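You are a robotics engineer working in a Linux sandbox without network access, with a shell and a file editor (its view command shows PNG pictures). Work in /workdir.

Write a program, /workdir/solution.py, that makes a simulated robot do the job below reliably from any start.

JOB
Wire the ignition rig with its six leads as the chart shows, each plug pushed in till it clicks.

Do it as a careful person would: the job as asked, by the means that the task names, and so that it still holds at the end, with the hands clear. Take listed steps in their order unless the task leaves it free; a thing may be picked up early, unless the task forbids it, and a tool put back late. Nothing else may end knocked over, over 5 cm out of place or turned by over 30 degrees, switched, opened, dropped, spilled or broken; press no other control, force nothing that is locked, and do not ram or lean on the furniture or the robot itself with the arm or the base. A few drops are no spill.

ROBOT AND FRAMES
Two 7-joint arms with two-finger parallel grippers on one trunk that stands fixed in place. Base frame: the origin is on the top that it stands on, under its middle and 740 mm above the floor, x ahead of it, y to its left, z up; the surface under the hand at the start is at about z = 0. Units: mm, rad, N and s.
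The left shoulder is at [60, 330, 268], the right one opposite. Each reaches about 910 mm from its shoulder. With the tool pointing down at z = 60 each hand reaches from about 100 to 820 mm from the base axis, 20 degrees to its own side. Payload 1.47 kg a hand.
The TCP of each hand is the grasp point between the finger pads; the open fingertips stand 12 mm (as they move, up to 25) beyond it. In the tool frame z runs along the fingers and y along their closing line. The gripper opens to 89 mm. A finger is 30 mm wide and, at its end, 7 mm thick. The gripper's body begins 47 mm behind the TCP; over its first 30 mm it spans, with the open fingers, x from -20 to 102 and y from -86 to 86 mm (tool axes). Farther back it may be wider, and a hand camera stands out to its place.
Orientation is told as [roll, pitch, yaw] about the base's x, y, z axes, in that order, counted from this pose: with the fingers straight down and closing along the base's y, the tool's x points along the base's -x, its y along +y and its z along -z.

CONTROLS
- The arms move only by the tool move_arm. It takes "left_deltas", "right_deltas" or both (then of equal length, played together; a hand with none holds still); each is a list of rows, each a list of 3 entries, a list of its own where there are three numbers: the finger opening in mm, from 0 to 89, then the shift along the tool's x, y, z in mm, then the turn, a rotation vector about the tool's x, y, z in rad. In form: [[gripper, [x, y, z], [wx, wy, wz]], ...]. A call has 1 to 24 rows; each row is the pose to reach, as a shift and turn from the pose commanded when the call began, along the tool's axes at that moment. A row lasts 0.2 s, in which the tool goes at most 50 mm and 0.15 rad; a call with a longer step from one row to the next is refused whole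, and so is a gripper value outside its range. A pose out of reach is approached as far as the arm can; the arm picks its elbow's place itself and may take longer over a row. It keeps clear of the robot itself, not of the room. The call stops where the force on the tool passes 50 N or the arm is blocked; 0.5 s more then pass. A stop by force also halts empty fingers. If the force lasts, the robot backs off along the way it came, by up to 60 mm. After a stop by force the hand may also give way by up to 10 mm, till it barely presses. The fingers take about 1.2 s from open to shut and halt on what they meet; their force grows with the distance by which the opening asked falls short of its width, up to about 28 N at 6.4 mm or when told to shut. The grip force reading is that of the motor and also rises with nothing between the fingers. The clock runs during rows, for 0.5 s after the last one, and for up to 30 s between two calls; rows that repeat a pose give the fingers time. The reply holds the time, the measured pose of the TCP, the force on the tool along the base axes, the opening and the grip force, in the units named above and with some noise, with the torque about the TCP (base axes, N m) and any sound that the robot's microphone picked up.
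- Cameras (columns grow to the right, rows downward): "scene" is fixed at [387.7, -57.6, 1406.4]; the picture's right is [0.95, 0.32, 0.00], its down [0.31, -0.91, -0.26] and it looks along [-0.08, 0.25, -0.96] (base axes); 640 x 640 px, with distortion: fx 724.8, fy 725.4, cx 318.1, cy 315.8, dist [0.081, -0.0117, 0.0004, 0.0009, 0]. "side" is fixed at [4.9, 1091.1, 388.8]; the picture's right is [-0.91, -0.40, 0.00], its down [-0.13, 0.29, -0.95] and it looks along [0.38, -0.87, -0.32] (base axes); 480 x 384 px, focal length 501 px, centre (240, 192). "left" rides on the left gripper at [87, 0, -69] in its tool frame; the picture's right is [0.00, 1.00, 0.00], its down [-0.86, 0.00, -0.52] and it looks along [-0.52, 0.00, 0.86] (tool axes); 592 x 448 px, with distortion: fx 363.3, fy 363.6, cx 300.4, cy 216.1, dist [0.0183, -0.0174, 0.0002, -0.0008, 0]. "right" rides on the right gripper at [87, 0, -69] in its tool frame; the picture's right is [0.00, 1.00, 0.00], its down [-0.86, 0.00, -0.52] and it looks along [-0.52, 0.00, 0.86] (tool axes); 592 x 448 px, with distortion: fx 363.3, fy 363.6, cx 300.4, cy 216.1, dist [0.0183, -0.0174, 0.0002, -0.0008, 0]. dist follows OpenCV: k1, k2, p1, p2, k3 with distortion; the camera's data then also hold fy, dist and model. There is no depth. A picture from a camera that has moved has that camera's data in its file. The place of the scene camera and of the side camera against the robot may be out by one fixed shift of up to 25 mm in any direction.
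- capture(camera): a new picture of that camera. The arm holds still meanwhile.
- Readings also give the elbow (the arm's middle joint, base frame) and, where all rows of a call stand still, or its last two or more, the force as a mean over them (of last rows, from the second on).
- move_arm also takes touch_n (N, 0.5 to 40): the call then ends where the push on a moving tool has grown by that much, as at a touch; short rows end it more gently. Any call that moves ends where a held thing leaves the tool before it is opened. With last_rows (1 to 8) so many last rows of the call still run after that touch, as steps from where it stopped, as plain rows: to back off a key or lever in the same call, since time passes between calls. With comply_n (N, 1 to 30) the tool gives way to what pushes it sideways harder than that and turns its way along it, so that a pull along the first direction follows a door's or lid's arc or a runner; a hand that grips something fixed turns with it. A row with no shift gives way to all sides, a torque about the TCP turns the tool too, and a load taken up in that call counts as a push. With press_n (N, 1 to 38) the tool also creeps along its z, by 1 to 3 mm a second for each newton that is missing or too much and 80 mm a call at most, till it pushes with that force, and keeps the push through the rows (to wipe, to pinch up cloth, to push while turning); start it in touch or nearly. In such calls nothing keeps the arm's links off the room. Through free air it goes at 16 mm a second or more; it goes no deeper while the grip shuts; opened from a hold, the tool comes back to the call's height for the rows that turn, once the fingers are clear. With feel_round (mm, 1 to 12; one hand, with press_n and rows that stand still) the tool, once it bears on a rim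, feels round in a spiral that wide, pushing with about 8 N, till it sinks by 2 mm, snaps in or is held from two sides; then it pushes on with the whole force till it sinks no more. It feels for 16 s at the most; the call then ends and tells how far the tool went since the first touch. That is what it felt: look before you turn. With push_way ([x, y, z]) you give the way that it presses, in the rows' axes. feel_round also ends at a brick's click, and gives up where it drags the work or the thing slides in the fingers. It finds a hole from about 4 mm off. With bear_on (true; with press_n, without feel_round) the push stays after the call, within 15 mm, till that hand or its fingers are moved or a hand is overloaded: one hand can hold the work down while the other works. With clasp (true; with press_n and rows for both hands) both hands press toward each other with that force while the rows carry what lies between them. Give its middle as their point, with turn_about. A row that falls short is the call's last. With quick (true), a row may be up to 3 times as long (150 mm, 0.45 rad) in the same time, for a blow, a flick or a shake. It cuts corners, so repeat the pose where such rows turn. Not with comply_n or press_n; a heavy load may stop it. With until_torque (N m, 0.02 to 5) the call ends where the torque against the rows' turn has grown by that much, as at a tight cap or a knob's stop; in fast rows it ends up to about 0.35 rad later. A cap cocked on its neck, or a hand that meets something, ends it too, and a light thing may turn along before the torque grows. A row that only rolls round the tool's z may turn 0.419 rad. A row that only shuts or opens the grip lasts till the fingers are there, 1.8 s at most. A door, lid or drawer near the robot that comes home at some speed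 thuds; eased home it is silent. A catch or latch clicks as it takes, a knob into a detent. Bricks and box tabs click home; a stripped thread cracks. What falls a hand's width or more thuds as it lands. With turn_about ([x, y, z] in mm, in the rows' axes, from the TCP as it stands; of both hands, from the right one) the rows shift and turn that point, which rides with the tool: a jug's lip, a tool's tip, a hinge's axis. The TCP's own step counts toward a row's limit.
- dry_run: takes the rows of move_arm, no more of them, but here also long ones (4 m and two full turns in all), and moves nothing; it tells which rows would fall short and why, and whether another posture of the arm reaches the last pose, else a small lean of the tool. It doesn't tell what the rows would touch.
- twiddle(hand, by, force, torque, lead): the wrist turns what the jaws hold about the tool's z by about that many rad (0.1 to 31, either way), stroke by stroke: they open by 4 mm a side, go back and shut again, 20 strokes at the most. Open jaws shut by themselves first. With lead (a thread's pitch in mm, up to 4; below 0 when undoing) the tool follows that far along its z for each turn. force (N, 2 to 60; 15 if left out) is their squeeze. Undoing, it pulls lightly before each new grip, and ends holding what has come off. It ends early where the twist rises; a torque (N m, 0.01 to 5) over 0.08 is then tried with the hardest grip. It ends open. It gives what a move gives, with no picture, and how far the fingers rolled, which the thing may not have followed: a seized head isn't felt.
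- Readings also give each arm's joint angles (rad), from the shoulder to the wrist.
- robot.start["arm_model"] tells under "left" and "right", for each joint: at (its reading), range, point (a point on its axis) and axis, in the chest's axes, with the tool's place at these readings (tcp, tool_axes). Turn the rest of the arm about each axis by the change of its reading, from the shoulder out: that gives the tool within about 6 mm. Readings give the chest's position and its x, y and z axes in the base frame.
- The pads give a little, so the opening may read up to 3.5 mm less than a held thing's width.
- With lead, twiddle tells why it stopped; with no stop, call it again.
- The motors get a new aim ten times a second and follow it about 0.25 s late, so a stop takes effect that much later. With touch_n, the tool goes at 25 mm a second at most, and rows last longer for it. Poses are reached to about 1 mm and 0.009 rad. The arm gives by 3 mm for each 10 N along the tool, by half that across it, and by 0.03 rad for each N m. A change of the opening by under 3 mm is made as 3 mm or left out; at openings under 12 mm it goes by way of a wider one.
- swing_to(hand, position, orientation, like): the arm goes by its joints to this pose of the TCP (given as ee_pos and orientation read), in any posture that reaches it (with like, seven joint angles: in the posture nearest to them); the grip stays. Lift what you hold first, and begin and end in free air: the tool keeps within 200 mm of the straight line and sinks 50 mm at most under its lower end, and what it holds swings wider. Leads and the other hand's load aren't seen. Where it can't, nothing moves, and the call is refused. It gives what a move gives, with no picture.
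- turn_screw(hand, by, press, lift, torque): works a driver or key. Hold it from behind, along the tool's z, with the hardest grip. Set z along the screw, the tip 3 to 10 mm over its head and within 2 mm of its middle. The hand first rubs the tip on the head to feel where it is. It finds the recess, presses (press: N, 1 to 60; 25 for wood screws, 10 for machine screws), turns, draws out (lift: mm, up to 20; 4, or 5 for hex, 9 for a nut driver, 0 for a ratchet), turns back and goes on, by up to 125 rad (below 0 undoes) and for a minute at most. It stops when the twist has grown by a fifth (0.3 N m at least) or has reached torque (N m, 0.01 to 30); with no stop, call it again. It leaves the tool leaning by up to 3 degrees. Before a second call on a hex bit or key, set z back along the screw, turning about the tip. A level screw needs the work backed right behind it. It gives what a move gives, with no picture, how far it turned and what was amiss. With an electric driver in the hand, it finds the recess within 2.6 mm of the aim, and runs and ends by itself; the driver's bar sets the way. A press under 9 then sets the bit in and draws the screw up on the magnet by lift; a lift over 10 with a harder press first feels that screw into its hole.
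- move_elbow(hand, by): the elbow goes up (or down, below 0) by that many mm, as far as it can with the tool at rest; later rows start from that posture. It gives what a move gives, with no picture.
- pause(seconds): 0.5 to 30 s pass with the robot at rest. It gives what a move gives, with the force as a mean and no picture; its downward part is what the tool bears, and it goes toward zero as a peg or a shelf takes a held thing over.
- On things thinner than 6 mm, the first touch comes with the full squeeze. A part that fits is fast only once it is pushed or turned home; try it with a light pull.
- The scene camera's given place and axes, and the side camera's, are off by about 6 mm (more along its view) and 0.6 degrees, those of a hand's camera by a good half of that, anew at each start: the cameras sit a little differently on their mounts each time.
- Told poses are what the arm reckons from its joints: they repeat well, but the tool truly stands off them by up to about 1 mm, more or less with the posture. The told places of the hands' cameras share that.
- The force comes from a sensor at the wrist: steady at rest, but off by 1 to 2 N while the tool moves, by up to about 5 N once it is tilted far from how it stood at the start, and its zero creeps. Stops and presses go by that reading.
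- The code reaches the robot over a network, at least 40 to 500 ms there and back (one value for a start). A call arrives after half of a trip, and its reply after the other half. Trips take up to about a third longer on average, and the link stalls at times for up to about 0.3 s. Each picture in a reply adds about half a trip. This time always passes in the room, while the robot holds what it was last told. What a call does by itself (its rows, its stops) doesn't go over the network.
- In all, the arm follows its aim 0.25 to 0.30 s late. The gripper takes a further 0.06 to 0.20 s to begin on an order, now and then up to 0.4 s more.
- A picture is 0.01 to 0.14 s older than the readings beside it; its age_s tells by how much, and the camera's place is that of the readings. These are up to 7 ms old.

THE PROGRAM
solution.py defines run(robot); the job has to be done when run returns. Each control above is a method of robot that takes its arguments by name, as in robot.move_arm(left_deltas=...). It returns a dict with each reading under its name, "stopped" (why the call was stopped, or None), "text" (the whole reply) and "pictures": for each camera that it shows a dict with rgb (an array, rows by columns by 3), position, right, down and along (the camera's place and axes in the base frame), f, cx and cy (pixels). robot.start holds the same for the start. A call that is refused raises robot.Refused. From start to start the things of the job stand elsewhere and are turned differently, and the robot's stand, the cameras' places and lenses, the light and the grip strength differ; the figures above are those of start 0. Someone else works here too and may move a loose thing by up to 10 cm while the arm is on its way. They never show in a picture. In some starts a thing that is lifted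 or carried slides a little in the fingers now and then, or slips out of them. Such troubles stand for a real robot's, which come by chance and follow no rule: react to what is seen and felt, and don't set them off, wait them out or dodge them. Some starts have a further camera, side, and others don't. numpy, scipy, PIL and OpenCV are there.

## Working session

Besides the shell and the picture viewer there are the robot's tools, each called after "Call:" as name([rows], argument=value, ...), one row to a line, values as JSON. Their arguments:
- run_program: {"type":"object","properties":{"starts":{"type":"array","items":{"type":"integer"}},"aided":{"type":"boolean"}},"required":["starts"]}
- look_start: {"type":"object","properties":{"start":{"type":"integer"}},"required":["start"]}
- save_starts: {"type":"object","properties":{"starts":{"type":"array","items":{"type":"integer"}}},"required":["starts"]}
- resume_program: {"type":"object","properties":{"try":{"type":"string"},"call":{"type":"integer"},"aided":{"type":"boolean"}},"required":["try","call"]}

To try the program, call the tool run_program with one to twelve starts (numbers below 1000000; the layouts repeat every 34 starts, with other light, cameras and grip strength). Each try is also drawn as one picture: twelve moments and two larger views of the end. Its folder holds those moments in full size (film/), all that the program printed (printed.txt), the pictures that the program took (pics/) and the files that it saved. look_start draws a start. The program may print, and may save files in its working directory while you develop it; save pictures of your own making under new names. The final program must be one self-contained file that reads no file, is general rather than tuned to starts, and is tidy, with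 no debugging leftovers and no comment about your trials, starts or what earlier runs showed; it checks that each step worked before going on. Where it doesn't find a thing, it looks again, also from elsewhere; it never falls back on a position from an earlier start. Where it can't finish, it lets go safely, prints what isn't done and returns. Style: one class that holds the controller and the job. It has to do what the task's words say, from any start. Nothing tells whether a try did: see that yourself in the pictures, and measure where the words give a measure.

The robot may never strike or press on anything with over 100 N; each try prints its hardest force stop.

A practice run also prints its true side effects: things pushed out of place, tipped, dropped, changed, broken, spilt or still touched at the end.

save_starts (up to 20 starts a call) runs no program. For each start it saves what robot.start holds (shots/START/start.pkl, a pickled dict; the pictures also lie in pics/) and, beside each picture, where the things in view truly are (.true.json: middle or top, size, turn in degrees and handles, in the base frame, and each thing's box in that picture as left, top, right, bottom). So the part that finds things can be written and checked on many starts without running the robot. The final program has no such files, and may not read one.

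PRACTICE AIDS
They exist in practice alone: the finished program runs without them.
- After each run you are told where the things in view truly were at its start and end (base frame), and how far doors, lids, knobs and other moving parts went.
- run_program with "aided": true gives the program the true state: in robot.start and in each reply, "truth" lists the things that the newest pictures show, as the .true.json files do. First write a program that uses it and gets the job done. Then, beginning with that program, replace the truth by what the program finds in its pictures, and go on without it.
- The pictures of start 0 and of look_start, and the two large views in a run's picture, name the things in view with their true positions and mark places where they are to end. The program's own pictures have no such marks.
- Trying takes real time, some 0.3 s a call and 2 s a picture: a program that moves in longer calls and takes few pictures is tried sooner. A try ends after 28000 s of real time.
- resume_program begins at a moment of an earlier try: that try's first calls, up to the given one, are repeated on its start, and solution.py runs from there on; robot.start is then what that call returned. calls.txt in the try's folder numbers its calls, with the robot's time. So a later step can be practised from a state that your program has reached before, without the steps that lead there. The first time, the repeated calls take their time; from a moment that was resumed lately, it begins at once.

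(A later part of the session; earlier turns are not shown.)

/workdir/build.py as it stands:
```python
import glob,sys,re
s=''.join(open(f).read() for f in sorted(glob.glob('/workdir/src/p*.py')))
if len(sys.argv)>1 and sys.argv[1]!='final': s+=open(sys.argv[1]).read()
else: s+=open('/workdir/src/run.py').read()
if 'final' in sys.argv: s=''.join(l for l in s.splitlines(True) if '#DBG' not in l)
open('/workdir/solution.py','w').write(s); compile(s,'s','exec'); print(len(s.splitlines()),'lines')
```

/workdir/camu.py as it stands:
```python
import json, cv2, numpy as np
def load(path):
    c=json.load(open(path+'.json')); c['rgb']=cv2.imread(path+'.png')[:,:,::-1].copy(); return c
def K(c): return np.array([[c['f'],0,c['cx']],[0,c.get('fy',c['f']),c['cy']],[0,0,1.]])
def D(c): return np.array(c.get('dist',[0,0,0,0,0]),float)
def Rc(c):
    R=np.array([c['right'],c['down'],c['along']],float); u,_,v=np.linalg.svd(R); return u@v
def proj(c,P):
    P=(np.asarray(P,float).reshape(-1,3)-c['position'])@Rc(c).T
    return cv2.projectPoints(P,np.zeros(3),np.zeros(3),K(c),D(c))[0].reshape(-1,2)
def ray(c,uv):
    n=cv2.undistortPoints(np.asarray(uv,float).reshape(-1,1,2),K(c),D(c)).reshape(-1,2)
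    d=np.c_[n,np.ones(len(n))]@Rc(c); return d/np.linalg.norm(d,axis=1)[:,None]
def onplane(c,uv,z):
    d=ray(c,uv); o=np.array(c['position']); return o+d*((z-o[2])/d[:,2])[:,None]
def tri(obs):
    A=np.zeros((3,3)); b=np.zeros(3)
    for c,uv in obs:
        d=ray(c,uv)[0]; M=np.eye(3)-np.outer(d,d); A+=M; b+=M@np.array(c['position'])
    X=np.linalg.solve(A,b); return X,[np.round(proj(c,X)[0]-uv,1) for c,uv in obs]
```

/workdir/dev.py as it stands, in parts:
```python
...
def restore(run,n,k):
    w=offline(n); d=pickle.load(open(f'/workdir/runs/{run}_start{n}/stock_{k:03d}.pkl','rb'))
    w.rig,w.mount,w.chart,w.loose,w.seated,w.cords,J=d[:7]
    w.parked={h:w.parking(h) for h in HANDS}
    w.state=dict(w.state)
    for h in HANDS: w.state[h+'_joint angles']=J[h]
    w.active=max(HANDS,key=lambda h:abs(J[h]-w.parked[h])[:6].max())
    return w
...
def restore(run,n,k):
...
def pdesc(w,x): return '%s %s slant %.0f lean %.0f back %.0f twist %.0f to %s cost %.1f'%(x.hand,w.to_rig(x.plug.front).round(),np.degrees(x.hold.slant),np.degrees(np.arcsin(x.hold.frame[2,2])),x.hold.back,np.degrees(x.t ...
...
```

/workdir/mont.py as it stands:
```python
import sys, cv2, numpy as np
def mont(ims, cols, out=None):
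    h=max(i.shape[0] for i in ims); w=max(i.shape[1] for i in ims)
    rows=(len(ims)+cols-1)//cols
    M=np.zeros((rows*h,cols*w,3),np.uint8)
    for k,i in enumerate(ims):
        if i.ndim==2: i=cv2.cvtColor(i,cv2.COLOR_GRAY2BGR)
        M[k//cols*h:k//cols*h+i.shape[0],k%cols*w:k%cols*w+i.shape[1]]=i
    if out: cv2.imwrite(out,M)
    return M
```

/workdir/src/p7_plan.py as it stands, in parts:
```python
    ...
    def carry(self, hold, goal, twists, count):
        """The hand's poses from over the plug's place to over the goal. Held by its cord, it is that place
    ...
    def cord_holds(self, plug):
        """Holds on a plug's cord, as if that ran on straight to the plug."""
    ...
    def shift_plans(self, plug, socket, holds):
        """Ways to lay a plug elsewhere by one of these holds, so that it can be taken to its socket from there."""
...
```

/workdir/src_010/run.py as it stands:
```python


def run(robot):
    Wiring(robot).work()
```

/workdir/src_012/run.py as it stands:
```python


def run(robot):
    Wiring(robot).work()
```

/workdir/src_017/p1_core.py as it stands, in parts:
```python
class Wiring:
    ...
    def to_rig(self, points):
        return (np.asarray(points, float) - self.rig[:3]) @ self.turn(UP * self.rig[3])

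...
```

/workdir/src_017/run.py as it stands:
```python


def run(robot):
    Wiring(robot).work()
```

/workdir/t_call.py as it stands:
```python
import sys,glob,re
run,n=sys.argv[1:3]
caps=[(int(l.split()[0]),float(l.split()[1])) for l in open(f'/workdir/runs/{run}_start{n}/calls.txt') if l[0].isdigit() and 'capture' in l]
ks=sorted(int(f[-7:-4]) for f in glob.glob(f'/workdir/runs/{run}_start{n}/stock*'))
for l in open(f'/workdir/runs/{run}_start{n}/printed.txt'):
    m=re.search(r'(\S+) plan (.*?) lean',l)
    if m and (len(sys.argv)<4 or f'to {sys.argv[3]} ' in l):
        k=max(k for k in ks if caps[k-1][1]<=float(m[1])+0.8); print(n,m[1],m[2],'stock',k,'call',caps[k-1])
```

```bash
cd /workdir; python t_fake.py 017 57 30 orange 1 x | head -90; python t_call.py 017 57 3 | tail -3;  python t_call.py 017 57 SW | tail -3; python t_call.py 017 57 3V | tail -2; python t_call.py 017 48 3 | tail -3; python t_call.py 017 59 3 | tail -3
```

```text
left [ 51. 227.   8.] slant -55 lean 0 back 28 twist 30 to 1 cost 1.1
   play 4 {} tip [112.9 196.8 -38.5]
   play 1 {} tip [112.9 196.8 -38.5]
   play 17 {} tip [ 0.   0.  56.2]
lanes 0.17963528633117676
[ 12. -14.   2.] [-40.  45.   2.] [2. 2. 2. 2. 2. 2. 2. 2. 2. 2. 2. 2. 2. 2.]
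[16. -7.  2.] [-55.  24.   2.] [2. 2. 2. 2. 2. 2. 2. 2. 2. 2. 2. 2. 2. 2.]
[  5. -17.   2.] [-17.  58.   2.] [2. 2. 2. 2. 2. 2. 2. 2. 2. 2. 2. 2. 2. 2.]
[-12.  14.   2.] [ 40. -45.   2.] [2. 2. 2. 2. 2. 2. 2. 2. 2. 2. 2. 2. 2. 2.]
[-5. 17.  2.] [ 17. -58.   2.] [2. 2. 2. 2. 2. 2. 2. 2. 2. 2. 2. 2. 2. 2.]
[-16.   7.   2.] [ 49. -22.   2.] [2. 2. 2. 2. 2. 2. 2. 2. 2. 2. 2. 2. 2.]
[18.  2.  2.] [-60.  -7.   2.] [2. 2. 2. 2. 2. 2. 2. 2. 2. 2. 2. 2. 2. 2.]
[ -4. -17.   2.] [14. 58.  2.] [2. 2. 2. 2. 2. 2. 2. 2. 2. 2. 2. 2. 2. 2.]
[14. 12.  2.] [-45. -40.   2.] [2. 2. 2. 2. 2. 2. 2. 2. 2. 2. 2. 2. 2. 2.]
[-14. -12.   2.] [45. 40.  2.] [2. 2. 2. 2. 2. 2. 2. 2. 2. 2. 2. 2. 2. 2.]
[ 4. 17.  2.] [-14. -58.   2.] [2. 2. 2. 2. 2. 2. 2. 2. 2. 2. 2. 2. 2. 2.]
[-18.  -2.   2.] [54.  6.  2.] [2. 2. 2. 2. 2. 2. 2. 2. 2. 2. 2. 2. 2.]
   lane [ 12. -14.] [-40.  45.]
   play 7 {'touch_n': 6} tip [-39.7  45.   45. ]
   play 9 {'touch_n': 5} tip [0. 0. 8.]
   play 2 {'touch_n': 4} tip [ 11.9 -13.5   8. ]
   play 2 {'touch_n': 6} tip [0. 0. 8.]
   play 1 {} tip [0.  0.  3.5]
   play 17 {'touch_n': 7} tip [ -0.   0. -13.]
   probe (0, 0) depth 13.0 [0. 0. 0.]
   play 4 {} tip [  0.   -0.  -14.5]
   play 4 {} tip [ -0.   0. -16.]
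   play 1 {} tip [  0.  -0. -16.]
   AGAIN False
   play 6 {} tip [ 0.  0. 13.]
   RAKE [array([ 12., -14.,   2.]), array([-40.,  45.,   2.])] 0
   play 4 {'touch_n': 5} tip [ 11.9 -13.5   2. ]
   play 14 {'touch_n': 4} tip [-39.7  45.    2. ]
   play 1 {'touch_n': 6} tip [-39.7  45.    8. ]
   play 5 {'touch_n': 6} tip [0. 0. 8.]
   play 1 {} tip [ 0.  -0.   3.5]
   play 17 {'touch_n': 7} tip [ -0.  -0. -13.]
   probe (0, 0) depth 13.0 [0. 0. 0.]
   play 4 {} tip [ -0.   -0.  -14.5]
   play 4 {} tip [  0.  -0. -16.]
   play 1 {} tip [ -0.  -0. -16.]
   AGAIN False
   play 6 {} tip [ 0.  0. 13.]
   RAKE [array([  5., -17.,   2.]), array([-17.,  58.,   2.])] 1
   play 4 {'touch_n': 5} tip [  5.1 -17.3   2. ]
   play 15 {'touch_n': 4} tip [-16.9  57.6  -5. ]
   play 2 {'touch_n': 6} tip [-16.9  57.6   8. ]
   play 6 {'touch_n': 6} tip [0. 0. 8.]
   play 1 {} tip [0.  0.  3.5]
   play 17 {'touch_n': 7} tip [ -0.   0. -13.]
   probe (0, 0) depth 13.0 [0. 0. 0.]
   play 4 {} tip [ -0.    0.  -14.5]
   play 4 {} tip [  0.   0. -16.]
   play 1 {} tip [  0.   0. -16.]
   AGAIN False
   play 6 {} tip [ 0.  0. 13.]
   RAKE [array([-5., 17.,  2.]), array([ 17., -58.,   2.])] 0
   play 4 {'touch_n': 5} tip [-5.1 17.3  2. ]
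   play 14 {'touch_n': 4} tip [ 16.9 -57.6   2. ]
   play 1 {'touch_n': 6} tip [ 16.9 -57.6   8. ]
   play 6 {'touch_n': 6} tip [0. 0. 8.]
   play 1 {} tip [-0.  -0.   3.5]
   play 17 {'touch_n': 7} tip [ -0.  -0. -13.]
   probe (0, 0) depth 13.0 [0. 0. 0.]
   play 4 {} tip [ -0.   -0.  -14.5]
   play 4 {} tip [ -0.  -0. -16.]
   play 1 {} tip [ -0.  -0. -16.]
   AGAIN False
   play 6 {} tip [ 0.  0. 13.]
   RAKE [array([18.,  2.,  2.]), array([-60.,  -7.,   2.])] 4
   play 4 {'touch_n': 5} tip [17.9  2.   2. ]
   play 18 {'touch_n': 4} tip [-59.6  -6.7 -26. ]
   play 4 {'touch_n': 6} tip [-59.6  -6.7   8. ]
   play 5 {'touch_n': 6} tip [-0. -0.  8.]
   play 1 {} tip [ 0.  -0.   3.5]
   play 17 {'touch_n': 7} tip [ -0.  -0. -13.]
   probe (0, 0) depth 13.0 [0. 0. 0.]
   play 4 {} tip [  0.    0.  -14.5]
   play 4 {} tip [  0.  -0. -16.]
   play 1 {} tip [  0.  -0. -16.]
   AGAIN False
   play 6 {} tip [ 0.  0. 13.]
   RAKE [array([14., 12.,  2.]), array([-45., -40.,   2.])] 2
   play 4 {'touch_n': 5} tip [13.5 11.9  2. ]
   play 16 {'touch_n': 4} tip [-45.  -39.7 -12. ]
   play 2 {'touch_n': 6} tip [-45.  -39.7   8. ]
   play 5 {'touch_n': 6} tip [-0. -0.  8.]
   play 1 {} tip [ 0.  -0.   3.5]
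   play 17 {'touch_n': 7} tip [ -0.   0. -13.]
   probe (0, 0) depth 13.0 [0. 0. 0.]
57 1349.0 right orange [ 152. -397.    8.] to 3 slant 45 stock 160 call (699, 1349.1)
57 1691.4 right blue [-190. -334.    9.] to SW slant 45 stock 197 call (892, 1691.5)
57 843.0 right red [-26. 391.   8.] to 3V slant 35 stock 94 call (425, 843.1)
48 802.4 right orange [ 191. -316.    7.] to 3 slant 35 stock 109 call (449, 802.4)
48 815.5 left orange [ 191. -316.    7.] to 3 slant 35 stock 109 call (449, 802.4)
59 1262.7 right orange [ 204. -317.    7.] to 3 slant 55 stock 147 call (667, 1262.8)
```

```bash
cd /workdir; for a in "57 160 orange 3" "57 197 blue SW" "57 94 red 3V" "48 109 orange 3" "59 147 orange 3"; do python t_fake.py 017 $a; done; python t_call.py 017 59 | grep -E "to (D|C|battery|switch|4|2|A) " | awk '{k=$(NF-7); if(k!=p) print; p=k}'
```

```text
right [ 152. -397.    8.] slant 45 lean 0 back 24 twist -110 to 3 cost 2.7
   play 4 {} tip [ 215.9 -394.9  -33.3]
   play 1 {} tip [ 215.9 -394.9  -33.3]
   play 29 {} tip [ 0.  -0.  59.4]
lanes 0.1675112247467041
[17.  6.  2.] [-56. -21.   2.] [2. 2. 2. 2. 2. 2. 2. 2. 2. 2. 2. 2. 2. 2.]
[8. 9. 7.] [-42. -43.   2.] [7. 2. 2. 2. 2. 2. 2. 2. 2. 2. 2. 2. 2.]
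[12. -1.  2.] [-60.   4.   2.] [2. 2. 2. 2. 2. 2. 2. 2. 2. 2. 2. 2. 2.]
[ 5. -3.  7.] [-30.  20.   2.] [7. 2. 2. 2. 2. 2. 2. 2.]
right [-190. -334.    9.] slant 45 lean 0 back 24 twist -40 to SW cost 0.9
   play 4 {} tip [-136.7 -271.9  -31.5]
   play 1 {} tip [-136.7 -271.9  -31.5]
   play 29 {} tip [-0.   0.  63.9]
lanes 0.15842962265014648
[3. 5. 2.] [-20. -37.   2.] [2. 2. 2. 2. 2. 2. 2. 2. 2.]
[0. 6. 2.] [ -2. -42.   2.] [2. 2. 2. 2. 2. 2. 2. 2. 2.]
[10.  7.  2.] [-48. -36.   2.] [2. 2. 2. 2. 2. 2. 2. 2. 2. 2. 2. 2. 2.]
[-5. 11.  2.] [ 25. -48.   4.] [2.  2.  2.  2.  2.  2.  2.  2.  2.  2.  2.  4.5]
[18.  2.  2.] [-60.  -7.   2.] [2. 2. 2. 2. 2. 2. 2. 2. 2. 2. 2. 2. 2. 2.]
[-16.   8.   2.] [ 53. -28.   2.] [2.  2.  2.  2.  2.  2.  2.  2.  4.5 4.5 2.  2.  2.  2. ]
[16. -8.  2.] [-53.  28.   2.] [2. 2. 2. 2. 2. 2. 2. 2. 2. 2. 2. 2. 2. 2.]
[-18.  -2.   2.] [60.  7.  2.] [2. 2. 2. 2. 2. 2. 2. 2. 2. 2. 2. 2. 2. 2.]
right [-26. 391.   8.] slant 35 lean -0 back 22 twist -100 to 3V cost 2.0
   play 4 {} tip [ 29.4 329.6 -33.2]
   play 1 {} tip [ 29.4 329.6 -33.2]
   play 29 {} tip [-0.  0. 71.]
lanes 0.16030573844909668
[ 3. -5.  2.] [-20.  37.   2.] [2. 2. 2. 2. 2. 2. 2. 2. 2.]
[ 14. -11.   2.] [-48.  36.   2.] [2. 2. 2. 2. 2. 2. 2. 2. 2. 2. 2. 2. 2. 2.]
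[ 0. -6.  4.] [-2. 42.  2.] [4.5 2.  2.  2.  2.  2.  2.  2.  2. ]
[-14.  11.   2.] [ 33. -25.   2.] [2. 2. 2. 2. 2. 2. 2. 2. 2. 2. 2.]
[18. -2.  2.] [-60.   7.   2.] [2. 2. 2. 2. 2. 2. 2. 2. 2. 2. 2. 2. 2. 2.]
[-3. -5.  7.] [27. 53.  2.] [7. 2. 2. 2. 2. 2. 2. 2. 2. 2. 2. 2.]
[-5. -3.  2.] [53. 28.  2.] [2. 2. 2. 2. 2. 2. 2. 2. 2. 2. 2. 2.]
[-18.   2.   2.] [36. -4.  7.] [2. 2. 2. 2. 2. 2. 2. 2. 2. 7.]
right [ 191. -316.    7.] slant 35 lean 0 back 22 twist 60 to 3 cost 4.6
   play 4 {} tip [ 254.2 -314.3  -33.8]
   play 1 {} tip [ 254.2 -314.3  -33.8]
   play 30 {} tip [-0.  -0.  79.9]
lanes 0.17104101181030273
[18. -1.  2.] [-60.   4.   2.] [2. 2. 2. 2. 2. 2. 2. 2. 2. 2. 2. 2. 2. 2.]
[-11.  -4.   7.] [56. 21.  2.] [7. 2. 2. 2. 2. 2. 2. 2. 2. 2. 2. 2. 2.]
[-18.   1.   2.] [60. -4.  2.] [2. 2. 2. 2. 2. 2. 2. 2. 2. 2. 2. 2. 2. 2.]
[-4. -4.  2.] [38. 39.  2.] [2. 2. 2. 2. 2. 2. 2. 2. 2. 2. 2.]
[-10.   7.   7.] [ 40. -27.   4.] [7.  2.  2.  2.  2.  2.  2.  2.  2.  2.  4.5]
right [ 204. -317.    7.] slant 55 lean -0 back 28 twist -140 to 3 cost 3.6
   play 4 {} tip [ 273.3 -308.7  -33.8]
   play 1 {} tip [ 273.3 -308.7  -33.8]
   play 41 {} tip [ 0.  -0.  64.1]
lanes 0.16618990898132324
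[17.  6.  4.] [-56. -21.   2.] [4.5 2.  2.  2.  2.  2.  2.  2.  2.  2.  2.  2.  2.  2. ]
[8. 9. 7.] [-42. -43.   2.] [7. 2. 2. 2. 2. 2. 2. 2. 2. 2. 2. 2. 2.]
[ 6. -0.  2.] [-60.   4.   2.] [2. 2. 2. 2. 2. 2. 2. 2. 2. 2. 2. 2.]
[0. 0. 2.] [-45.  30.   2.] [2. 2. 2. 2. 2. 2. 2. 2. 2. 2.]
59 176.1 right orange [121. 259.   7.] to A slant -65 stock 27 call (102, 176.2)
59 436.9 right orange [122. 344.   7.] to 2 slant 35 stock 49 call (208, 437.0)
59 563.4 right red [157. 332.   7.] to battery slant 35 stock 64 call (272, 563.5)
59 878.0 right orange [ -17. -252.    7.] to C slant -55 stock 101 call (462, 878.1)
59 997.8 right orange [ -14. -306.    7.] to 4 slant 45 stock 116 call (529, 997.9)
59 1123.2 right orange [ -60. -314.    7.] to D slant -65 stock 131 call (597, 1123.4)
59 1484.9 right blue [-182. -230.    7.] to switch slant 35 stock 169 call (793, 1485.0)
```

```bash
cd /workdir; for a in "59 27 orange A" "59 49 orange 2" "59 64 red battery" "59 101 orange C" "59 116 orange 4" "59 131 orange D" "59 169 blue switch"; do python t_fake.py 017 $a | grep -v play | head -7; done; cat > t_c.py <<'EOF'
from dev import *
w=restore('017',59,27)
p=[p for p in w.loose if p.colour=='orange' and hasattr(p,'tail')][0]
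H=w.cord_holds(p); print(len(H))
P=w.shift_plans(p,'A',H); print(len(P))
x=min(P,key=lambda x:x.cost); print(pdesc(w,x))
pos,tools=w.carry(x.hold,x.goal,x.twist,12); print(w.to_rig(pos).round())
EOF
python t_c.py
```

```text
right [121. 259.   7.] slant -65 lean 0 back 30 twist -180 to A cost 3.8
lanes 0.15345287322998047
[ -5. -17.   2.] [15. 58.  2.] [2. 2. 2. 2. 2. 2. 2. 2. 2. 2. 2. 2. 2. 2.]
[  3. -18.   2.] [-11.  59.   2.] [2. 2. 2. 2. 2. 2. 2. 2. 2. 2. 2. 2. 2. 2.]
[-11. -14.   2.] [38. 46.  2.] [2.  2.  2.  2.  2.  2.  2.  2.  4.5 4.5 2.  2.  2.  2. ]
[ 5. 17.  2.] [-15. -58.   2.] [2. 2. 2. 2. 2. 2. 2. 2. 2. 2. 2. 2. 2. 2.]
[11. 14.  2.] [-38. -46.   2.] [2. 2. 2. 2. 2. 2. 2. 2. 2. 2. 2. 2. 2. 2.]
right [122. 344.   7.] slant 35 lean 0 back 22 twist -60 to 2 cost 1.1
lanes 0.169586181640625
[18.  1.  2.] [-60.  -4.   2.] [2. 2. 2. 2. 2. 2. 2. 2. 2. 2. 2. 2. 2. 2.]
[-11.   4.   2.] [ 56. -21.   2.] [2. 2. 2. 2. 2. 2. 2. 2. 2. 2. 2. 2. 2.]
[-4.  4.  2.] [ 42. -43.   2.] [2. 2. 2. 2. 2. 2. 2. 2. 2. 2. 2. 2.]
[-18.  -1.   2.] [60.  4.  2.] [2. 2. 2. 2. 2. 2. 2. 2. 2. 2. 2. 2. 2. 2.]
[15. 10.  2.] [-50. -34.   2.] [2. 2. 2. 2. 2. 2. 2. 2. 2. 2. 2. 2. 2. 2.]
right [157. 332.   7.] slant 35 lean -0 back 22 twist 20 to battery cost 1.5
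lanes 0.143843412399292
[  3. -18.   2.] [-11.  59.   2.] [2. 2. 2. 2. 2. 2. 2. 2. 2. 2. 2. 2. 2. 2.]
[ -5. -17.   2.] [15. 58.  2.] [2. 2. 2. 2. 2. 2. 2. 2. 2. 2. 2. 2. 2. 2.]
[-3. 18.  2.] [ 11. -59.   2.] [2. 2. 2. 2. 2. 2. 2. 2. 2. 2. 2. 2. 2. 2.]
[-7. 10.  2.] [ 34. -49.   2.] [2. 2. 2. 2. 2. 2. 2. 2. 2. 2. 2. 2. 2.]
[-8. -8.  2.] [42. 42.  2.] [2. 2. 2. 2. 2. 2. 2. 2. 2. 2. 2. 2. 2.]
right [ -17. -252.    7.] slant -55 lean -0 back 28 twist 90 to C cost 1.8
lanes 0.1752910614013672
[-11.  14.   2.] [ 37. -47.   2.] [2.  2.  2.  2.  2.  2.  2.  2.  4.5 2.  2.  2.  2.  2. ]
[-16.   8.   2.] [ 53. -27.   4.] [2.  2.  2.  2.  2.  2.  2.  4.5 4.5 4.5 4.5 4.5 4.5 4.5]
[-4. 18.  2.] [ 13. -58.   2.] [2. 2. 2. 2. 2. 2. 2. 2. 2. 2. 2. 2. 2. 2.]
[ 11. -14.   2.] [-37.  47.   7.] [2. 2. 2. 2. 2. 2. 2. 2. 2. 2. 2. 2. 2. 7.]
[  4. -18.   2.] [-13.  58.   7.] [2.  2.  2.  2.  2.  2.  2.  4.5 4.5 4.5 4.5 4.5 7.  7. ]
right [ -14. -306.    7.] slant 45 lean 0 back 24 twist -10 to 4 cost 0.9
lanes 0.16170644760131836
[12. 14.  2.] [-40. -45.   2.] [2. 2. 2. 2. 2. 2. 2. 2. 2. 2. 2. 2. 2. 2.]
[ 5. 17.  2.] [-17. -58.   2.] [2. 2. 2. 2. 2. 2. 2. 2. 2. 2. 2. 2. 2. 2.]
[16.  7.  2.] [-55. -24.   2.] [2. 2. 2. 2. 2. 2. 2. 2. 2. 2. 2. 2. 2. 2.]
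[-12. -14.   2.] [40. 45.  2.] [2. 2. 2. 2. 2. 2. 2. 2. 2. 2. 2. 2. 2. 2.]
[-16.  -7.   2.] [55. 24.  2.] [2. 2. 2. 2. 2. 2. 2. 2. 2. 2. 2. 2. 2. 2.]
right [ -60. -314.    7.] slant -65 lean 0 back 30 twist 50 to D cost 2.0
lanes 0.14408016204833984
[-5. 17.  2.] [ 15. -58.   2.] [2. 2. 2. 2. 2. 2. 2. 2. 2. 2. 2. 2. 2. 2.]
[-11.  14.   2.] [ 38. -46.   2.] [2.  2.  2.  2.  2.  2.  2.  2.  4.5 4.5 2.  2.  2.  2. ]
[ 3. 18.  2.] [-11. -59.   2.] [2. 2. 2. 2. 2. 2. 2. 2. 2. 2. 2. 2. 2. 2.]
[  5. -17.   2.] [-15.  58.   2.] [2. 2. 2. 2. 2. 2. 2. 2. 2. 2. 2. 2. 2. 2.]
[ -3. -18.   2.] [11. 59.  2.] [2. 2. 2. 2. 2. 2. 2. 2. 2. 2. 2. 2. 2. 2.]
right [-182. -230.    7.] slant 35 lean 0 back 22 twist 150 to switch cost 1.5
lanes 0.14101076126098633
[ 3. 18.  2.] [-11. -59.   2.] [2. 2. 2. 2. 2. 2. 2. 2. 2. 2. 2. 2. 2. 2.]
[-5. 17.  2.] [ 15. -58.   2.] [2. 2. 2. 2. 2. 2. 2. 2. 2. 2. 2. 2. 2. 2.]
[ -3. -18.   2.] [11. 59.  2.] [2. 2. 2. 2. 2. 2. 2. 2. 2. 2. 2. 2. 2. 2.]
[ -7. -10.   2.] [34. 49.  2.] [2. 2. 2. 2. 2. 2. 2. 2. 2. 2. 2. 2. 2.]
[-8.  8.  2.] [ 42. -42.   2.] [2. 2. 2. 2. 2. 2. 2. 2. 2. 2. 2. 2. 2.]
10
33
right [121. 259.   7.] slant -90 lean 0 back 82 twist -43 to  [  7. 243.   9.] az -119 pitch -0 cost 6.3
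[[103. 323.  70.]
 [ 98. 321.  70.]
 [ 92. 319.  70.]
 [ 87. 317.  70.]
 [ 82. 315.  70.]
 [ 76. 313.  70.]
 [ 71. 311.  70.]
 [ 66. 310.  70.]
 [ 60. 308.  70.]
 [ 55. 306.  70.]
 [ 50. 304.  70.]
 [ 45. 303.  70.]
 [ 39. 301.  70.]]
```

```bash
cd /workdir; python build.py; python lint.py | head -3; rm -rf src_018; cp -r src src_018
```

```text
1972 lines
unknown attrs []
unused methods [] unused attrs set()
unused globals []
```

Call:
run_program(starts=[68,70,73,80,81,82,85,91,92,93,96,100])

```text
start 68: the program ran to its end; ended at 1438 s after 836 calls; force stops 0; side effects: none; picture: runs/019_start68/film.png
truly, at the start (base frame, mm): spark lead middle [307.0, 634.0, 3.0]; orange plug middle [310.0, 516.0, 7.0], turned -62.0 degrees; orange plug middle [347.0, 545.0, 7.0], turned -13.0 degrees; spark lead middle [452.0, 676.0, 2.0]; orange plug middle [405.0, 577.0, 7.0], turned -126.0 degrees; orange plug middle [446.0, 567.0, 7.0], turned -105.0 degrees; spark lead middle [351.0, -170.0, 2.0]; orange plug middle [313.0, -68.0, 7.0], turned -106.0 degrees; orange plug middle [355.0, -61.0, 7.0], turned -78.0 degrees; spark lead middle [499.0, -118.0, 2.0]; orange plug middle [524.0, -11.0, 7.0], turned -139.0 degrees; orange plug middle [562.0, -29.0, 7.0], turned -112.0 degrees; red lead middle [270.0, 638.0, 4.0]; red plug middle [198.0, 575.0, 7.0], turned -34.0 degrees; red plug middle [238.0, 522.0, 7.0], turned -16.0 degrees; blue lead middle [209.0, -119.0, 2.0]
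truly, at the end (base frame, mm): spark lead middle [322.0, 342.0, 78.0]; orange plug middle [273.0, 292.0, 52.0], turned 29.0 degrees; orange plug middle [349.0, 300.0, 53.0], turned -86.0 degrees; spark lead middle [282.0, 338.0, 57.0]; orange plug middle [273.0, 264.0, 53.0], turned -105.0 degrees; orange plug middle [349.0, 400.0, 52.0], turned 45.0 degrees; spark lead middle [282.0, 241.0, 80.0]; orange plug middle [349.0, 200.0, 53.0], turned -143.0 degrees; orange plug middle [273.0, 208.0, 52.0], turned 48.0 degrees; spark lead middle [291.0, 155.0, 134.0]; orange plug middle [349.0, 100.0, 52.0], turned -105.0 degrees; orange plug middle [273.0, 236.0, 53.0], turned 134.0 degrees; red lead middle [292.0, 378.0, 102.0]; red plug middle [273.0, 320.0, 54.0], turned 54.0 degrees; red plug middle [282.0, 408.0, 54.0], turned -75.0 degrees; blue lead middle [283.0, 176.0, 91.0]

start 70: the program ran to its end; ended at 2394 s after 1182 calls; force stops 0; side effects: none; picture: runs/019_start70/film.png
truly, at the start (base frame, mm): spark lead middle [351.0, 637.0, 2.0]; orange plug middle [331.0, 529.0, 7.0], turned -111.0 degrees; orange plug middle [373.0, 530.0, 7.0], turned -90.0 degrees; spark lead middle [425.0, 683.0, 2.0]; orange plug middle [414.0, 575.0, 7.0], turned -107.0 degrees; orange plug middle [456.0, 578.0, 7.0], turned -86.0 degrees; spark lead middle [286.0, -166.0, 2.0]; orange plug middle [322.0, -63.0, 7.0], turned -145.0 degrees; orange plug middle [359.0, -85.0, 7.0], turned -118.0 degrees; spark lead middle [517.0, -157.0, 2.0]; orange plug middle [465.0, -61.0, 7.0], turned -98.0 degrees; orange plug middle [505.0, -49.0, 7.0], turned -70.0 degrees; red lead middle [149.0, 596.0, 2.0]; red plug middle [177.0, 493.0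, 7.0], turned -109.0 degrees; red plug middle [214.0, 512.0, 7.0], turned -67.0 degrees; blue lead middle [209.0, -147.0, 2.0]
truly, at the end (base frame, mm): spark lead middle [272.0, 347.0, 78.0]; orange plug middle [349.0, 400.0, 53.0], turned -49.0 degrees; orange plug middle [273.0, 264.0, 52.0], turned 40.0 degrees; spark lead middle [260.0, 309.0, 81.0]; orange plug middle [273.0, 292.0, 52.0], turned 110.0 degrees; orange plug middle [349.0, 300.0, 52.0], turned -70.0 degrees; spark lead middle [281.0, 154.0, 64.0]; orange plug middle [273.0, 236.0, 52.0], turned -44.0 degrees; orange plug middle [349.0, 100.0, 52.0], turned -101.0 degrees; spark lead middle [336.0, 172.0, 56.0]; orange plug middle [349.0, 200.0, 52.0], turned 32.0 degrees; orange plug middle [273.0, 208.0, 52.0], turned -127.0 degrees; red lead middle [239.0, 364.0, 60.0]; red plug middle [273.0, 320.0, 54.0], turned -128.0 degrees; red plug middle [282.0, 407.0, 54.0], turned 77.0 degrees; blue lead middle [247.0, 172.0, 69.0]

start 73: the program ran to its end; ended at 1825 s after 858 calls; force stops 0; side effects: none; picture: runs/019_start73/film.png
truly, at the start (base frame, mm): spark lead middle [653.0, 426.0, 2.0]; orange plug middle [591.0, 337.0, 7.0], turned -135.0 degrees; orange plug middle [629.0, 320.0, 7.0], turned -115.0 degrees; spark lead middle [766.0, 304.0, 2.0]; orange plug middle [664.0, 265.0, 7.0], turned -170.0 degrees; orange plug middle [686.0, 229.0, 7.0], turned -149.0 degrees; spark lead middle [159.0, -180.0, 4.0]; orange plug middle [188.0, -72.0, 7.0], turned -26.0 degrees; orange plug middle [226.0, -95.0, 7.0], turned -118.0 degrees; spark lead middle [201.0, -179.0, 2.0]; orange plug middle [275.0, -98.0, 7.0], turned -160.0 degrees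; orange plug middle [299.0, -133.0, 7.0], turned -151.0 degrees; red lead middle [492.0, 476.0, 2.0]; red plug middle [400.0, 421.0, 7.0], turned 177.0 degrees; red plug middle [429.0, 390.0, 7.0], turned -141.0 degrees; blue lead middle [112.0, 62.0, 2.0]
truly, at the end (base frame, mm): spark lead middle [398.0, 170.0, 60.0]; orange plug middle [459.0, 177.0, 52.0], turned -123.0 degrees; orange plug middle [400.0, 225.0, 52.0], turned 80.0 degrees; spark lead middle [476.0, 204.0, 117.0]; orange plug middle [530.0, 248.0, 52.0], turned 152.0 degrees; orange plug middle [380.0, 206.0, 52.0], turned -47.0 degrees; spark lead middle [331.0, 122.0, 67.0]; orange plug middle [360.0, 186.0, 52.0], turned -179.0 degrees; orange plug middle [318.0, 36.0, 52.0], turned 35.0 degrees; spark lead middle [369.0, 108.0, 54.0]; orange plug middle [388.0, 107.0, 52.0], turned 36.0 degrees; orange plug middle [340.0, 166.0, 52.0], turned -127.0 degrees; red lead middle [460.0, 215.0, 102.0]; red plug middle [488.0, 301.0, 54.0], turned 22.0 degrees; red plug middle [419.0, 245.0, 54.0], turned -167.0 degrees; blue lead middle [314.0, 61.0, 97.0]

start 80: the program ran to its end; ended at 1194 s after 630 calls; force stops 0; side effects: none; picture: runs/019_start80/film.png
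truly, at the start (base frame, mm): spark lead middle [387.0, 631.0, 2.0]; orange plug middle [344.0, 530.0, 7.0], turned -124.0 degrees; orange plug middle [385.0, 521.0, 7.0], turned -103.0 degrees; spark lead middle [571.0, 627.0, 2.0]; orange plug middle [503.0, 542.0, 7.0], turned -139.0 degrees; orange plug middle [540.0, 522.0, 7.0], turned -118.0 degrees; spark lead middle [379.0, -136.0, 2.0]; orange plug middle [320.0, -44.0, 7.0], turned -93.0 degrees; orange plug middle [359.0, -29.0, 7.0], turned -66.0 degrees; spark lead middle [492.0, -161.0, 2.0]; orange plug middle [431.0, -71.0, 7.0], turned -92.0 degrees; orange plug middle [469.0, -54.0, 7.0], turned -64.0 degrees; red lead middle [142.0, 619.0, 2.0]; red plug middle [125.0, 514.0, 7.0], turned -134.0 degrees; red plug middle [167.0, 515.0, 7.0], turned -92.0 degrees; blue lead middle [198.0, -119.0, 2.0]
truly, at the end (base frame, mm): spark lead middle [331.0, 335.0, 63.0]; orange plug middle [273.0, 292.0, 52.0], turned 31.0 degrees; orange plug middle [349.0, 300.0, 52.0], turned -102.0 degrees; spark lead middle [289.0, 345.0, 57.0]; orange plug middle [349.0, 400.0, 52.0], turned 14.0 degrees; orange plug middle [273.0, 264.0, 52.0], turned -15.0 degrees; spark lead middle [293.0, 193.0, 76.0]; orange plug middle [273.0, 236.0, 53.0], turned -133.0 degrees; orange plug middle [349.0, 100.0, 52.0], turned -79.0 degrees; spark lead middle [346.0, 176.0, 58.0]; orange plug middle [349.0, 200.0, 52.0], turned 33.0 degrees; orange plug middle [273.0, 208.0, 52.0], turned -136.0 degrees; red lead middle [242.0, 362.0, 54.0]; red plug middle [273.0, 320.0, 54.0], turned 23.0 degrees; red plug middle [282.0, 408.0, 54.0], turned 2.0 degrees; blue lead middle [279.0, 179.0, 91.0]

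start 81: the program ran to its end; ended at 1800 s after 1033 calls; force stops 0; side effects: none; picture: runs/019_start81/film.png
truly, at the start (base frame, mm): spark lead middle [709.0, 465.0, 2.0]; orange plug middle [623.0, 398.0, 7.0], turned -153.0 degrees; orange plug middle [655.0, 370.0, 7.0], turned -132.0 degrees; spark lead middle [765.0, 367.0, 2.0]; orange plug middle [696.0, 283.0, 7.0], turned -140.0 degrees; orange plug middle [733.0, 262.0, 7.0], turned -120.0 degrees; spark lead middle [182.0, -161.0, 2.0]; orange plug middle [214.0, -57.0, 7.0], turned -143.0 degrees; orange plug middle [251.0, -77.0, 7.0], turned -116.0 degrees; spark lead middle [293.0, -234.0, 2.0]; orange plug middle [321.0, -128.0, 7.0], turned -141.0 degrees; orange plug middle [358.0, -147.0, 7.0], turned -114.0 degrees; red lead middle [604.0, 489.0, 2.0]; red plug middle [501.0, 458.0, 7.0], turned 163.0 degrees; red plug middle [521.0, 421.0, 7.0], turned -156.0 degrees; blue lead middle [120.0, -62.0, 2.0]
truly, at the end (base frame, mm): spark lead middle [467.0, 232.0, 60.0]; orange plug middle [400.0, 225.0, 53.0], turned 48.0 degrees; orange plug middle [459.0, 177.0, 52.0], turned -140.0 degrees; spark lead middle [461.0, 257.0, 71.0]; orange plug middle [530.0, 248.0, 52.0], turned 103.0 degrees; orange plug middle [380.0, 206.0, 53.0], turned -59.0 degrees; spark lead middle [353.0, 145.0, 77.0]; orange plug middle [317.0, 36.0, 52.0], turned 32.0 degrees; orange plug middle [360.0, 186.0, 52.0], turned -3.0 degrees; spark lead middle [365.0, 96.0, 56.0]; orange plug middle [340.0, 166.0, 53.0], turned 57.0 degrees; orange plug middle [388.0, 107.0, 52.0], turned 3.0 degrees; red lead middle [410.0, 272.0, 61.0]; red plug middle [488.0, 301.0, 54.0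], turned 37.0 degrees; red plug middle [419.0, 245.0, 54.0], turned 78.0 degrees; blue lead middle [317.0, 69.0, 102.0]

start 82: the program ran to its end; ended at 1369 s after 796 calls; force stops 0; side effects: none; picture: runs/019_start82/film.png
truly, at the start (base frame, mm): spark lead middle [705.0, 430.0, 2.0]; orange plug middle [617.0, 365.0, 7.0], turned -154.0 degrees; orange plug middle [648.0, 337.0, 7.0], turned -133.0 degrees; spark lead middle [750.0, 352.0, 2.0]; orange plug middle [680.0, 268.0, 7.0], turned -141.0 degrees; orange plug middle [717.0, 248.0, 7.0], turned -120.0 degrees; spark lead middle [141.0, -151.0, 4.0]; orange plug middle [212.0, -61.0, 7.0], turned 139.0 degrees; orange plug middle [229.0, -97.0, 7.0], turned 141.0 degrees; spark lead middle [298.0, -217.0, 2.0]; orange plug middle [395.0, -166.0, 7.0], turned 172.0 degrees; orange plug middle [407.0, -206.0, 7.0], turned -160.0 degrees; red lead middle [527.0, 548.0, 2.0]; red plug middle [451.0, 473.0, 7.0], turned -170.0 degrees; red plug middle [485.0, 449.0, 7.0], turned -128.0 degrees; blue lead middle [100.0, -117.0, 2.0]
truly, at the end (base frame, mm): spark lead middle [397.0, 170.0, 55.0]; orange plug middle [459.0, 177.0, 52.0], turned -129.0 degrees; orange plug middle [399.0, 225.0, 52.0], turned 86.0 degrees; spark lead middle [475.0, 193.0, 119.0]; orange plug middle [530.0, 248.0, 53.0], turned 100.0 degrees; orange plug middle [380.0, 206.0, 52.0], turned -52.0 degrees; spark lead middle [361.0, 185.0, 67.0]; orange plug middle [388.0, 107.0, 52.0], turned 173.0 degrees; orange plug middle [340.0, 166.0, 52.0], turned -5.0 degrees; spark lead middle [375.0, 91.0, 94.0]; orange plug middle [317.0, 36.0, 52.0], turned -68.0 degrees; orange plug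 middle [360.0, 186.0, 52.0], turned 80.0 degrees; red lead middle [468.0, 227.0, 80.0]; red plug middle [419.0, 247.0, 54.0], turned 56.0 degrees; red plug middle [488.0, 301.0, 54.0], turned 15.0 degrees; blue lead middle [292.0, 152.0, 59.0]

start 85: the program ran to its end; ended at 1767 s after 894 calls; force stops 0; side effects: none; picture: runs/019_start85/film.png
truly, at the start (base frame, mm): spark lead middle [351.0, 612.0, 2.0]; orange plug middle [305.0, 514.0, 7.0], turned -126.0 degrees; orange plug middle [346.0, 503.0, 7.0], turned -105.0 degrees; spark lead middle [450.0, 607.0, 2.0]; orange plug middle [423.0, 501.0, 7.0], turned -115.0 degrees; orange plug middle [464.0, 499.0, 7.0], turned -95.0 degrees; spark lead middle [409.0, -134.0, 5.0]; orange plug middle [329.0, -58.0, 7.0], turned -56.0 degrees; orange plug middle [366.0, -36.0, 7.0], turned -54.0 degrees; spark lead middle [413.0, -100.0, 2.0]; orange plug middle [464.0, -1.0, 7.0], turned -95.0 degrees; orange plug middle [494.0, -29.0, 7.0], turned -61.0 degrees; red lead middle [169.0, 627.0, 2.0]; red plug middle [167.0, 520.0, 7.0], turned -125.0 degrees; red plug middle [208.0, 527.0, 7.0], turned -83.0 degrees; blue lead middle [221.0, -120.0, 2.0]
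truly, at the end (base frame, mm): spark lead middle [279.0, 345.0, 65.0]; orange plug middle [273.0, 264.0, 53.0], turned -49.0 degrees; orange plug middle [349.0, 400.0, 52.0], turned -63.0 degrees; spark lead middle [286.0, 327.0, 63.0]; orange plug middle [349.0, 300.0, 52.0], turned -93.0 degrees; orange plug middle [273.0, 292.0, 52.0], turned -21.0 degrees; spark lead middle [284.0, 153.0, 63.0]; orange plug middle [273.0, 236.0, 52.0], turned -137.0 degrees; orange plug middle [349.0, 100.0, 52.0], turned -55.0 degrees; spark lead middle [293.0, 164.0, 67.0]; orange plug middle [349.0, 200.0, 53.0], turned -106.0 degrees; orange plug middle [273.0, 208.0, 52.0], turned 132.0 degrees; red lead middle [285.0, 321.0, 78.0]; red plug middle [272.0, 320.0, 54.0], turned 23.0 degrees; red plug middle [282.0, 408.0, 55.0], turned 72.0 degrees; blue lead middle [252.0, 95.0, 73.0]
                                                                                                                                                                                                                                                                                                                                                                                                                                                                                                                                                                                                                                                                                                                                                                                                                                                                                                                                                                                                                                                                                                                                                                                                                                                                                                                                                                                                                                                                                                                                                                 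                                                                                                                                                                                                                                                                                                                                                                                                                                                                                                                                                                                                                                                                                                                                                                                                                                                                                                                                                                                       
Not done: the red lead from battery to 3V.

start 91: the program ran to its end; ended at 1632 s after 791 calls; force stops 0; side effects: none; picture: runs/019_start91/film.png
truly, at the start (base frame, mm): spark lead middle [183.0, 140.0, 2.0]; orange plug middle [226.0, 40.0, 7.0], turned -77.0 degrees; orange plug middle [261.0, 64.0, 7.0], turned -56.0 degrees; spark lead middle [246.0, 228.0, 2.0]; orange plug middle [302.0, 135.0, 7.0], turned -69.0 degrees; orange plug middle [333.0, 163.0, 7.0], turned -48.0 degrees; spark lead middle [704.0, -418.0, 2.0]; orange plug middle [609.0, -364.0, 7.0], turned -65.0 degrees; orange plug middle [636.0, -332.0, 7.0], turned -38.0 degrees; spark lead middle [825.0, -300.0, 2.0]; orange plug middle [727.0, -251.0, 7.0], turned -62.0 degrees; orange plug middle [752.0, -218.0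, 7.0], turned -35.0 degrees; red lead middle [87.0, 57.0, 2.0]; red plug middle [161.0, -20.0, 7.0], turned -81.0 degrees; red plug middle [185.0, 15.0, 7.0], turned -39.0 degrees; blue lead middle [579.0, -542.0, 2.0]
truly, at the end (base frame, mm): spark lead middle [404.0, -161.0, 104.0]; orange plug middle [388.0, -107.0, 53.0], turned -55.0 degrees; orange plug middle [340.0, -166.0, 52.0], turned -72.0 degrees; spark lead middle [378.0, -105.0, 121.0]; orange plug middle [360.0, -186.0, 52.0], turned -118.0 degrees; orange plug middle [317.0, -36.0, 52.0], turned -175.0 degrees; spark lead middle [483.0, -201.0, 74.0]; orange plug middle [400.0, -226.0, 53.0], turned 127.0 degrees; orange plug middle [459.0, -178.0, 52.0], turned 59.0 degrees; spark lead middle [473.0, -178.0, 105.0]; orange plug middle [530.0, -248.0, 52.0], turned 113.0 degrees; orange plug middle [380.0, -206.0, 52.0], turned -28.0 degrees; red lead middle [328.0, -121.0, 61.0]; red plug middle [320.0, -146.0, 54.0], turned -12.0 degrees; red plug middle [264.0, -78.0, 54.0], turned 110.0 degrees; blue lead middle [415.0, -284.0, 59.0]

start 92: the program ran to its end; ended at 1575 s after 787 calls; force stops 0; side effects: none; picture: runs/019_start92/film.png
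truly, at the start (base frame, mm): spark lead middle [740.0, 421.0, 2.0]; orange plug middle [643.0, 371.0, 7.0], turned -163.0 degrees; orange plug middle [669.0, 339.0, 7.0], turned -143.0 degrees; spark lead middle [776.0, 263.0, 2.0]; orange plug middle [693.0, 192.0, 7.0], turned -150.0 degrees; orange plug middle [726.0, 166.0, 7.0], turned -129.0 degrees; spark lead middle [148.0, -97.0, 2.0]; orange plug middle [216.0, -11.0, 7.0], turned -164.0 degrees; orange plug middle [243.0, -43.0, 7.0], turned -137.0 degrees; spark lead middle [220.0, -186.0, 2.0]; orange plug middle [284.0, -98.0, 7.0], turned -162.0 degrees; orange plug middle [313.0, -128.0, 7.0], turned -134.0 degrees; red lead middle [560.0, 528.0, 2.0]; red plug middle [481.0, 456.0, 7.0], turned -172.0 degrees; red plug middle [515.0, 431.0, 7.0], turned -130.0 degrees; blue lead middle [84.0, -9.0, 2.0]
truly, at the end (base frame, mm): spark lead middle [435.0, 240.0, 64.0]; orange plug middle [459.0, 177.0, 52.0], turned -141.0 degrees; orange plug middle [400.0, 225.0, 52.0], turned 176.0 degrees; spark lead middle [475.0, 184.0, 74.0]; orange plug middle [530.0, 248.0, 52.0], turned 61.0 degrees; orange plug middle [380.0, 206.0, 52.0], turned -78.0 degrees; spark lead middle [368.0, 190.0, 74.0]; orange plug middle [388.0, 107.0, 52.0], turned 167.0 degrees; orange plug middle [340.0, 166.0, 52.0], turned -31.0 degrees; spark lead middle [387.0, 124.0, 97.0]; orange plug middle [318.0, 36.0, 52.0], turned 32.0 degrees; orange plug middle [360.0, 186.0, 52.0], turned -149.0 degrees; red lead middle [450.0, 313.0, 58.0]; red plug middle [420.0, 245.0, 54.0], turned 58.0 degrees; red plug middle [488.0, 301.0, 54.0], turned -56.0 degrees; blue lead middle [271.0, 125.0, 53.0]

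start 93: the program ran to its end; ended at 2161 s after 1130 calls; force stops 0; side effects: none; picture: runs/019_start93/film.png
truly, at the start (base frame, mm): spark lead middle [182.0, 130.0, 2.0]; orange plug middle [236.0, 36.0, 7.0], turned -90.0 degrees; orange plug middle [268.0, 62.0, 7.0], turned -108.0 degrees; spark lead middle [221.0, 191.0, 2.0]; orange plug middle [303.0, 119.0, 7.0], turned 13.0 degrees; orange plug middle [323.0, 156.0, 7.0], turned -11.0 degrees; spark lead middle [688.0, -389.0, 2.0]; orange plug middle [586.0, -351.0, 7.0], turned -56.0 degrees; orange plug middle [608.0, -315.0, 7.0], turned -29.0 degrees; spark lead middle [842.0, -248.0, 2.0]; orange plug middle [732.0, -245.0, 7.0], turned -38.0 degrees; orange plug middle [742.0, -204.0, 7.0], turned -10.0 degrees; red lead middle [107.0, 109.0, 2.0]; red plug middle [143.0, 8.0, 7.0], turned -105.0 degrees; red plug middle [179.0, 30.0, 7.0], turned -63.0 degrees; blue lead middle [559.0, -482.0, 2.0]
truly, at the end (base frame, mm): spark lead middle [332.0, -91.0, 79.0]; orange plug middle [388.0, -107.0, 53.0], turned -83.0 degrees; orange plug middle [340.0, -166.0, 53.0], turned -114.0 degrees; spark lead middle [325.0, -124.0, 65.0]; orange plug middle [318.0, -36.0, 52.0], turned 151.0 degrees; orange plug middle [360.0, -186.0, 52.0], turned 52.0 degrees; spark lead middle [386.0, -206.0, 78.0]; orange plug middle [459.0, -177.0, 52.0], turned 57.0 degrees; orange plug middle [400.0, -226.0, 52.0], turned -39.0 degrees; spark lead middle [461.0, -257.0, 81.0]; orange plug middle [530.0, -248.0, 52.0], turned 84.0 degrees; orange plug middle [380.0, -206.0, 52.0], turned 176.0 degrees; red lead middle [291.0, -150.0, 61.0]; red plug middle [321.0, -146.0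, 55.0], turned 21.0 degrees; red plug middle [265.0, -78.0, 54.0], turned 105.0 degrees; blue lead middle [482.0, -285.0, 62.0]

start 96: the program ran to its end; ended at 1637 s after 972 calls; force stops 0; side effects: none; picture: runs/019_start96/film.png
truly, at the start (base frame, mm): spark lead middle [279.0, 620.0, 2.0]; orange plug middle [295.0, 512.0, 7.0], turned -92.0 degrees; orange plug middle [334.0, 526.0, 7.0], turned -72.0 degrees; spark lead middle [496.0, 638.0, 2.0]; orange plug middle [480.0, 530.0, 7.0], turned -109.0 degrees; orange plug middle [522.0, 532.0, 7.0], turned -88.0 degrees; spark lead middle [361.0, -105.0, 2.0]; orange plug middle [333.0, 0.0, 7.0], turned -111.0 degrees; orange plug middle [374.0, 3.0, 7.0], turned -84.0 degrees; spark lead middle [468.0, -152.0, 2.0]; orange plug middle [444.0, -45.0, 7.0], turned -113.0 degrees; orange plug middle [486.0, -44.0, 7.0], turned -86.0 degrees; red lead middle [206.0, 662.0, 2.0]; red plug middle [190.0, 556.0, 7.0], turned -133.0 degrees; red plug middle [232.0, 558.0, 7.0], turned -91.0 degrees; blue lead middle [200.0, -119.0, 2.0]
truly, at the end (base frame, mm): spark lead middle [326.0, 281.0, 73.0]; orange plug middle [273.0, 264.0, 53.0], turned -139.0 degrees; orange plug middle [349.0, 400.0, 52.0], turned -64.0 degrees; spark lead middle [315.0, 233.0, 62.0]; orange plug middle [273.0, 292.0, 52.0], turned 174.0 degrees; orange plug middle [349.0, 300.0, 53.0], turned -87.0 degrees; spark lead middle [278.0, 217.0, 73.0]; orange plug middle [349.0, 200.0, 52.0], turned -109.0 degrees; orange plug middle [273.0, 208.0, 53.0], turned -1.0 degrees; spark lead middle [282.0, 153.0, 116.0]; orange plug middle [349.0, 100.0, 52.0], turned -80.0 degrees; orange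 plug middle [273.0, 236.0, 52.0], turned 133.0 degrees; red lead middle [238.0, 356.0, 53.0]; red plug middle [273.0, 319.0, 54.0], turned -66.0 degrees; red plug middle [283.0, 408.0, 55.0], turned -18.0 degrees; blue lead middle [250.0, 162.0, 60.0]

start 100: the program ran to its end; ended at 1935 s after 1023 calls; force stops 0; side effects: none; picture: runs/019_start100/film.png
truly, at the start (base frame, mm): spark lead middle [341.0, 686.0, 3.0]; orange plug middle [307.0, 575.0, 7.0], turned -180.0 degrees; orange plug middle [348.0, 587.0, 7.0], turned -105.0 degrees; spark lead middle [401.0, 661.0, 4.0]; orange plug middle [398.0, 560.0, 7.0], turned -157.0 degrees; orange plug middle [440.0, 552.0, 7.0], turned 16.0 degrees; spark lead middle [304.0, -167.0, 2.0]; orange plug middle [336.0, -62.0, 7.0], turned -143.0 degrees; orange plug middle [373.0, -82.0, 7.0], turned -116.0 degrees; spark lead middle [534.0, -77.0, 2.0]; orange plug middle [480.0, 18.0, 7.0], turned -96.0 degrees; orange plug middle [519.0, 31.0, 7.0], turned -69.0 degrees; red lead middle [189.0, 608.0, 2.0]; red plug middle [207.0, 503.0, 7.0], turned -115.0 degrees; red plug middle [246.0, 518.0, 7.0], turned -73.0 degrees; blue lead middle [199.0, -103.0, 2.0]
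truly, at the end (base frame, mm): spark lead middle [275.0, 331.0, 62.0]; orange plug middle [273.0, 264.0, 52.0], turned -122.0 degrees; orange plug middle [349.0, 400.0, 53.0], turned 110.0 degrees; spark lead middle [314.0, 349.0, 62.0]; orange plug middle [273.0, 292.0, 53.0], turned -66.0 degrees; orange plug middle [349.0, 300.0, 52.0], turned -90.0 degrees; spark lead middle [315.0, 215.0, 86.0]; orange plug middle [273.0, 208.0, 52.0], turned -133.0 degrees; orange plug middle [349.0, 200.0, 52.0], turned -148.0 degrees; spark lead middle [335.0, 175.0, 116.0]; orange plug middle [349.0, 100.0, 52.0], turned 9.0 degrees; orange plug middle [273.0, 236.0, 52.0], turned 129.0 degrees; red lead middle [240.0, 354.0, 52.0]; red plug middle [273.0, 320.0, 54.0], turned -32.0 degrees; red plug middle [282.0, 409.0, 55.0], turned -10.0 degrees; blue lead middle [298.0, 170.0, 65.0]
```

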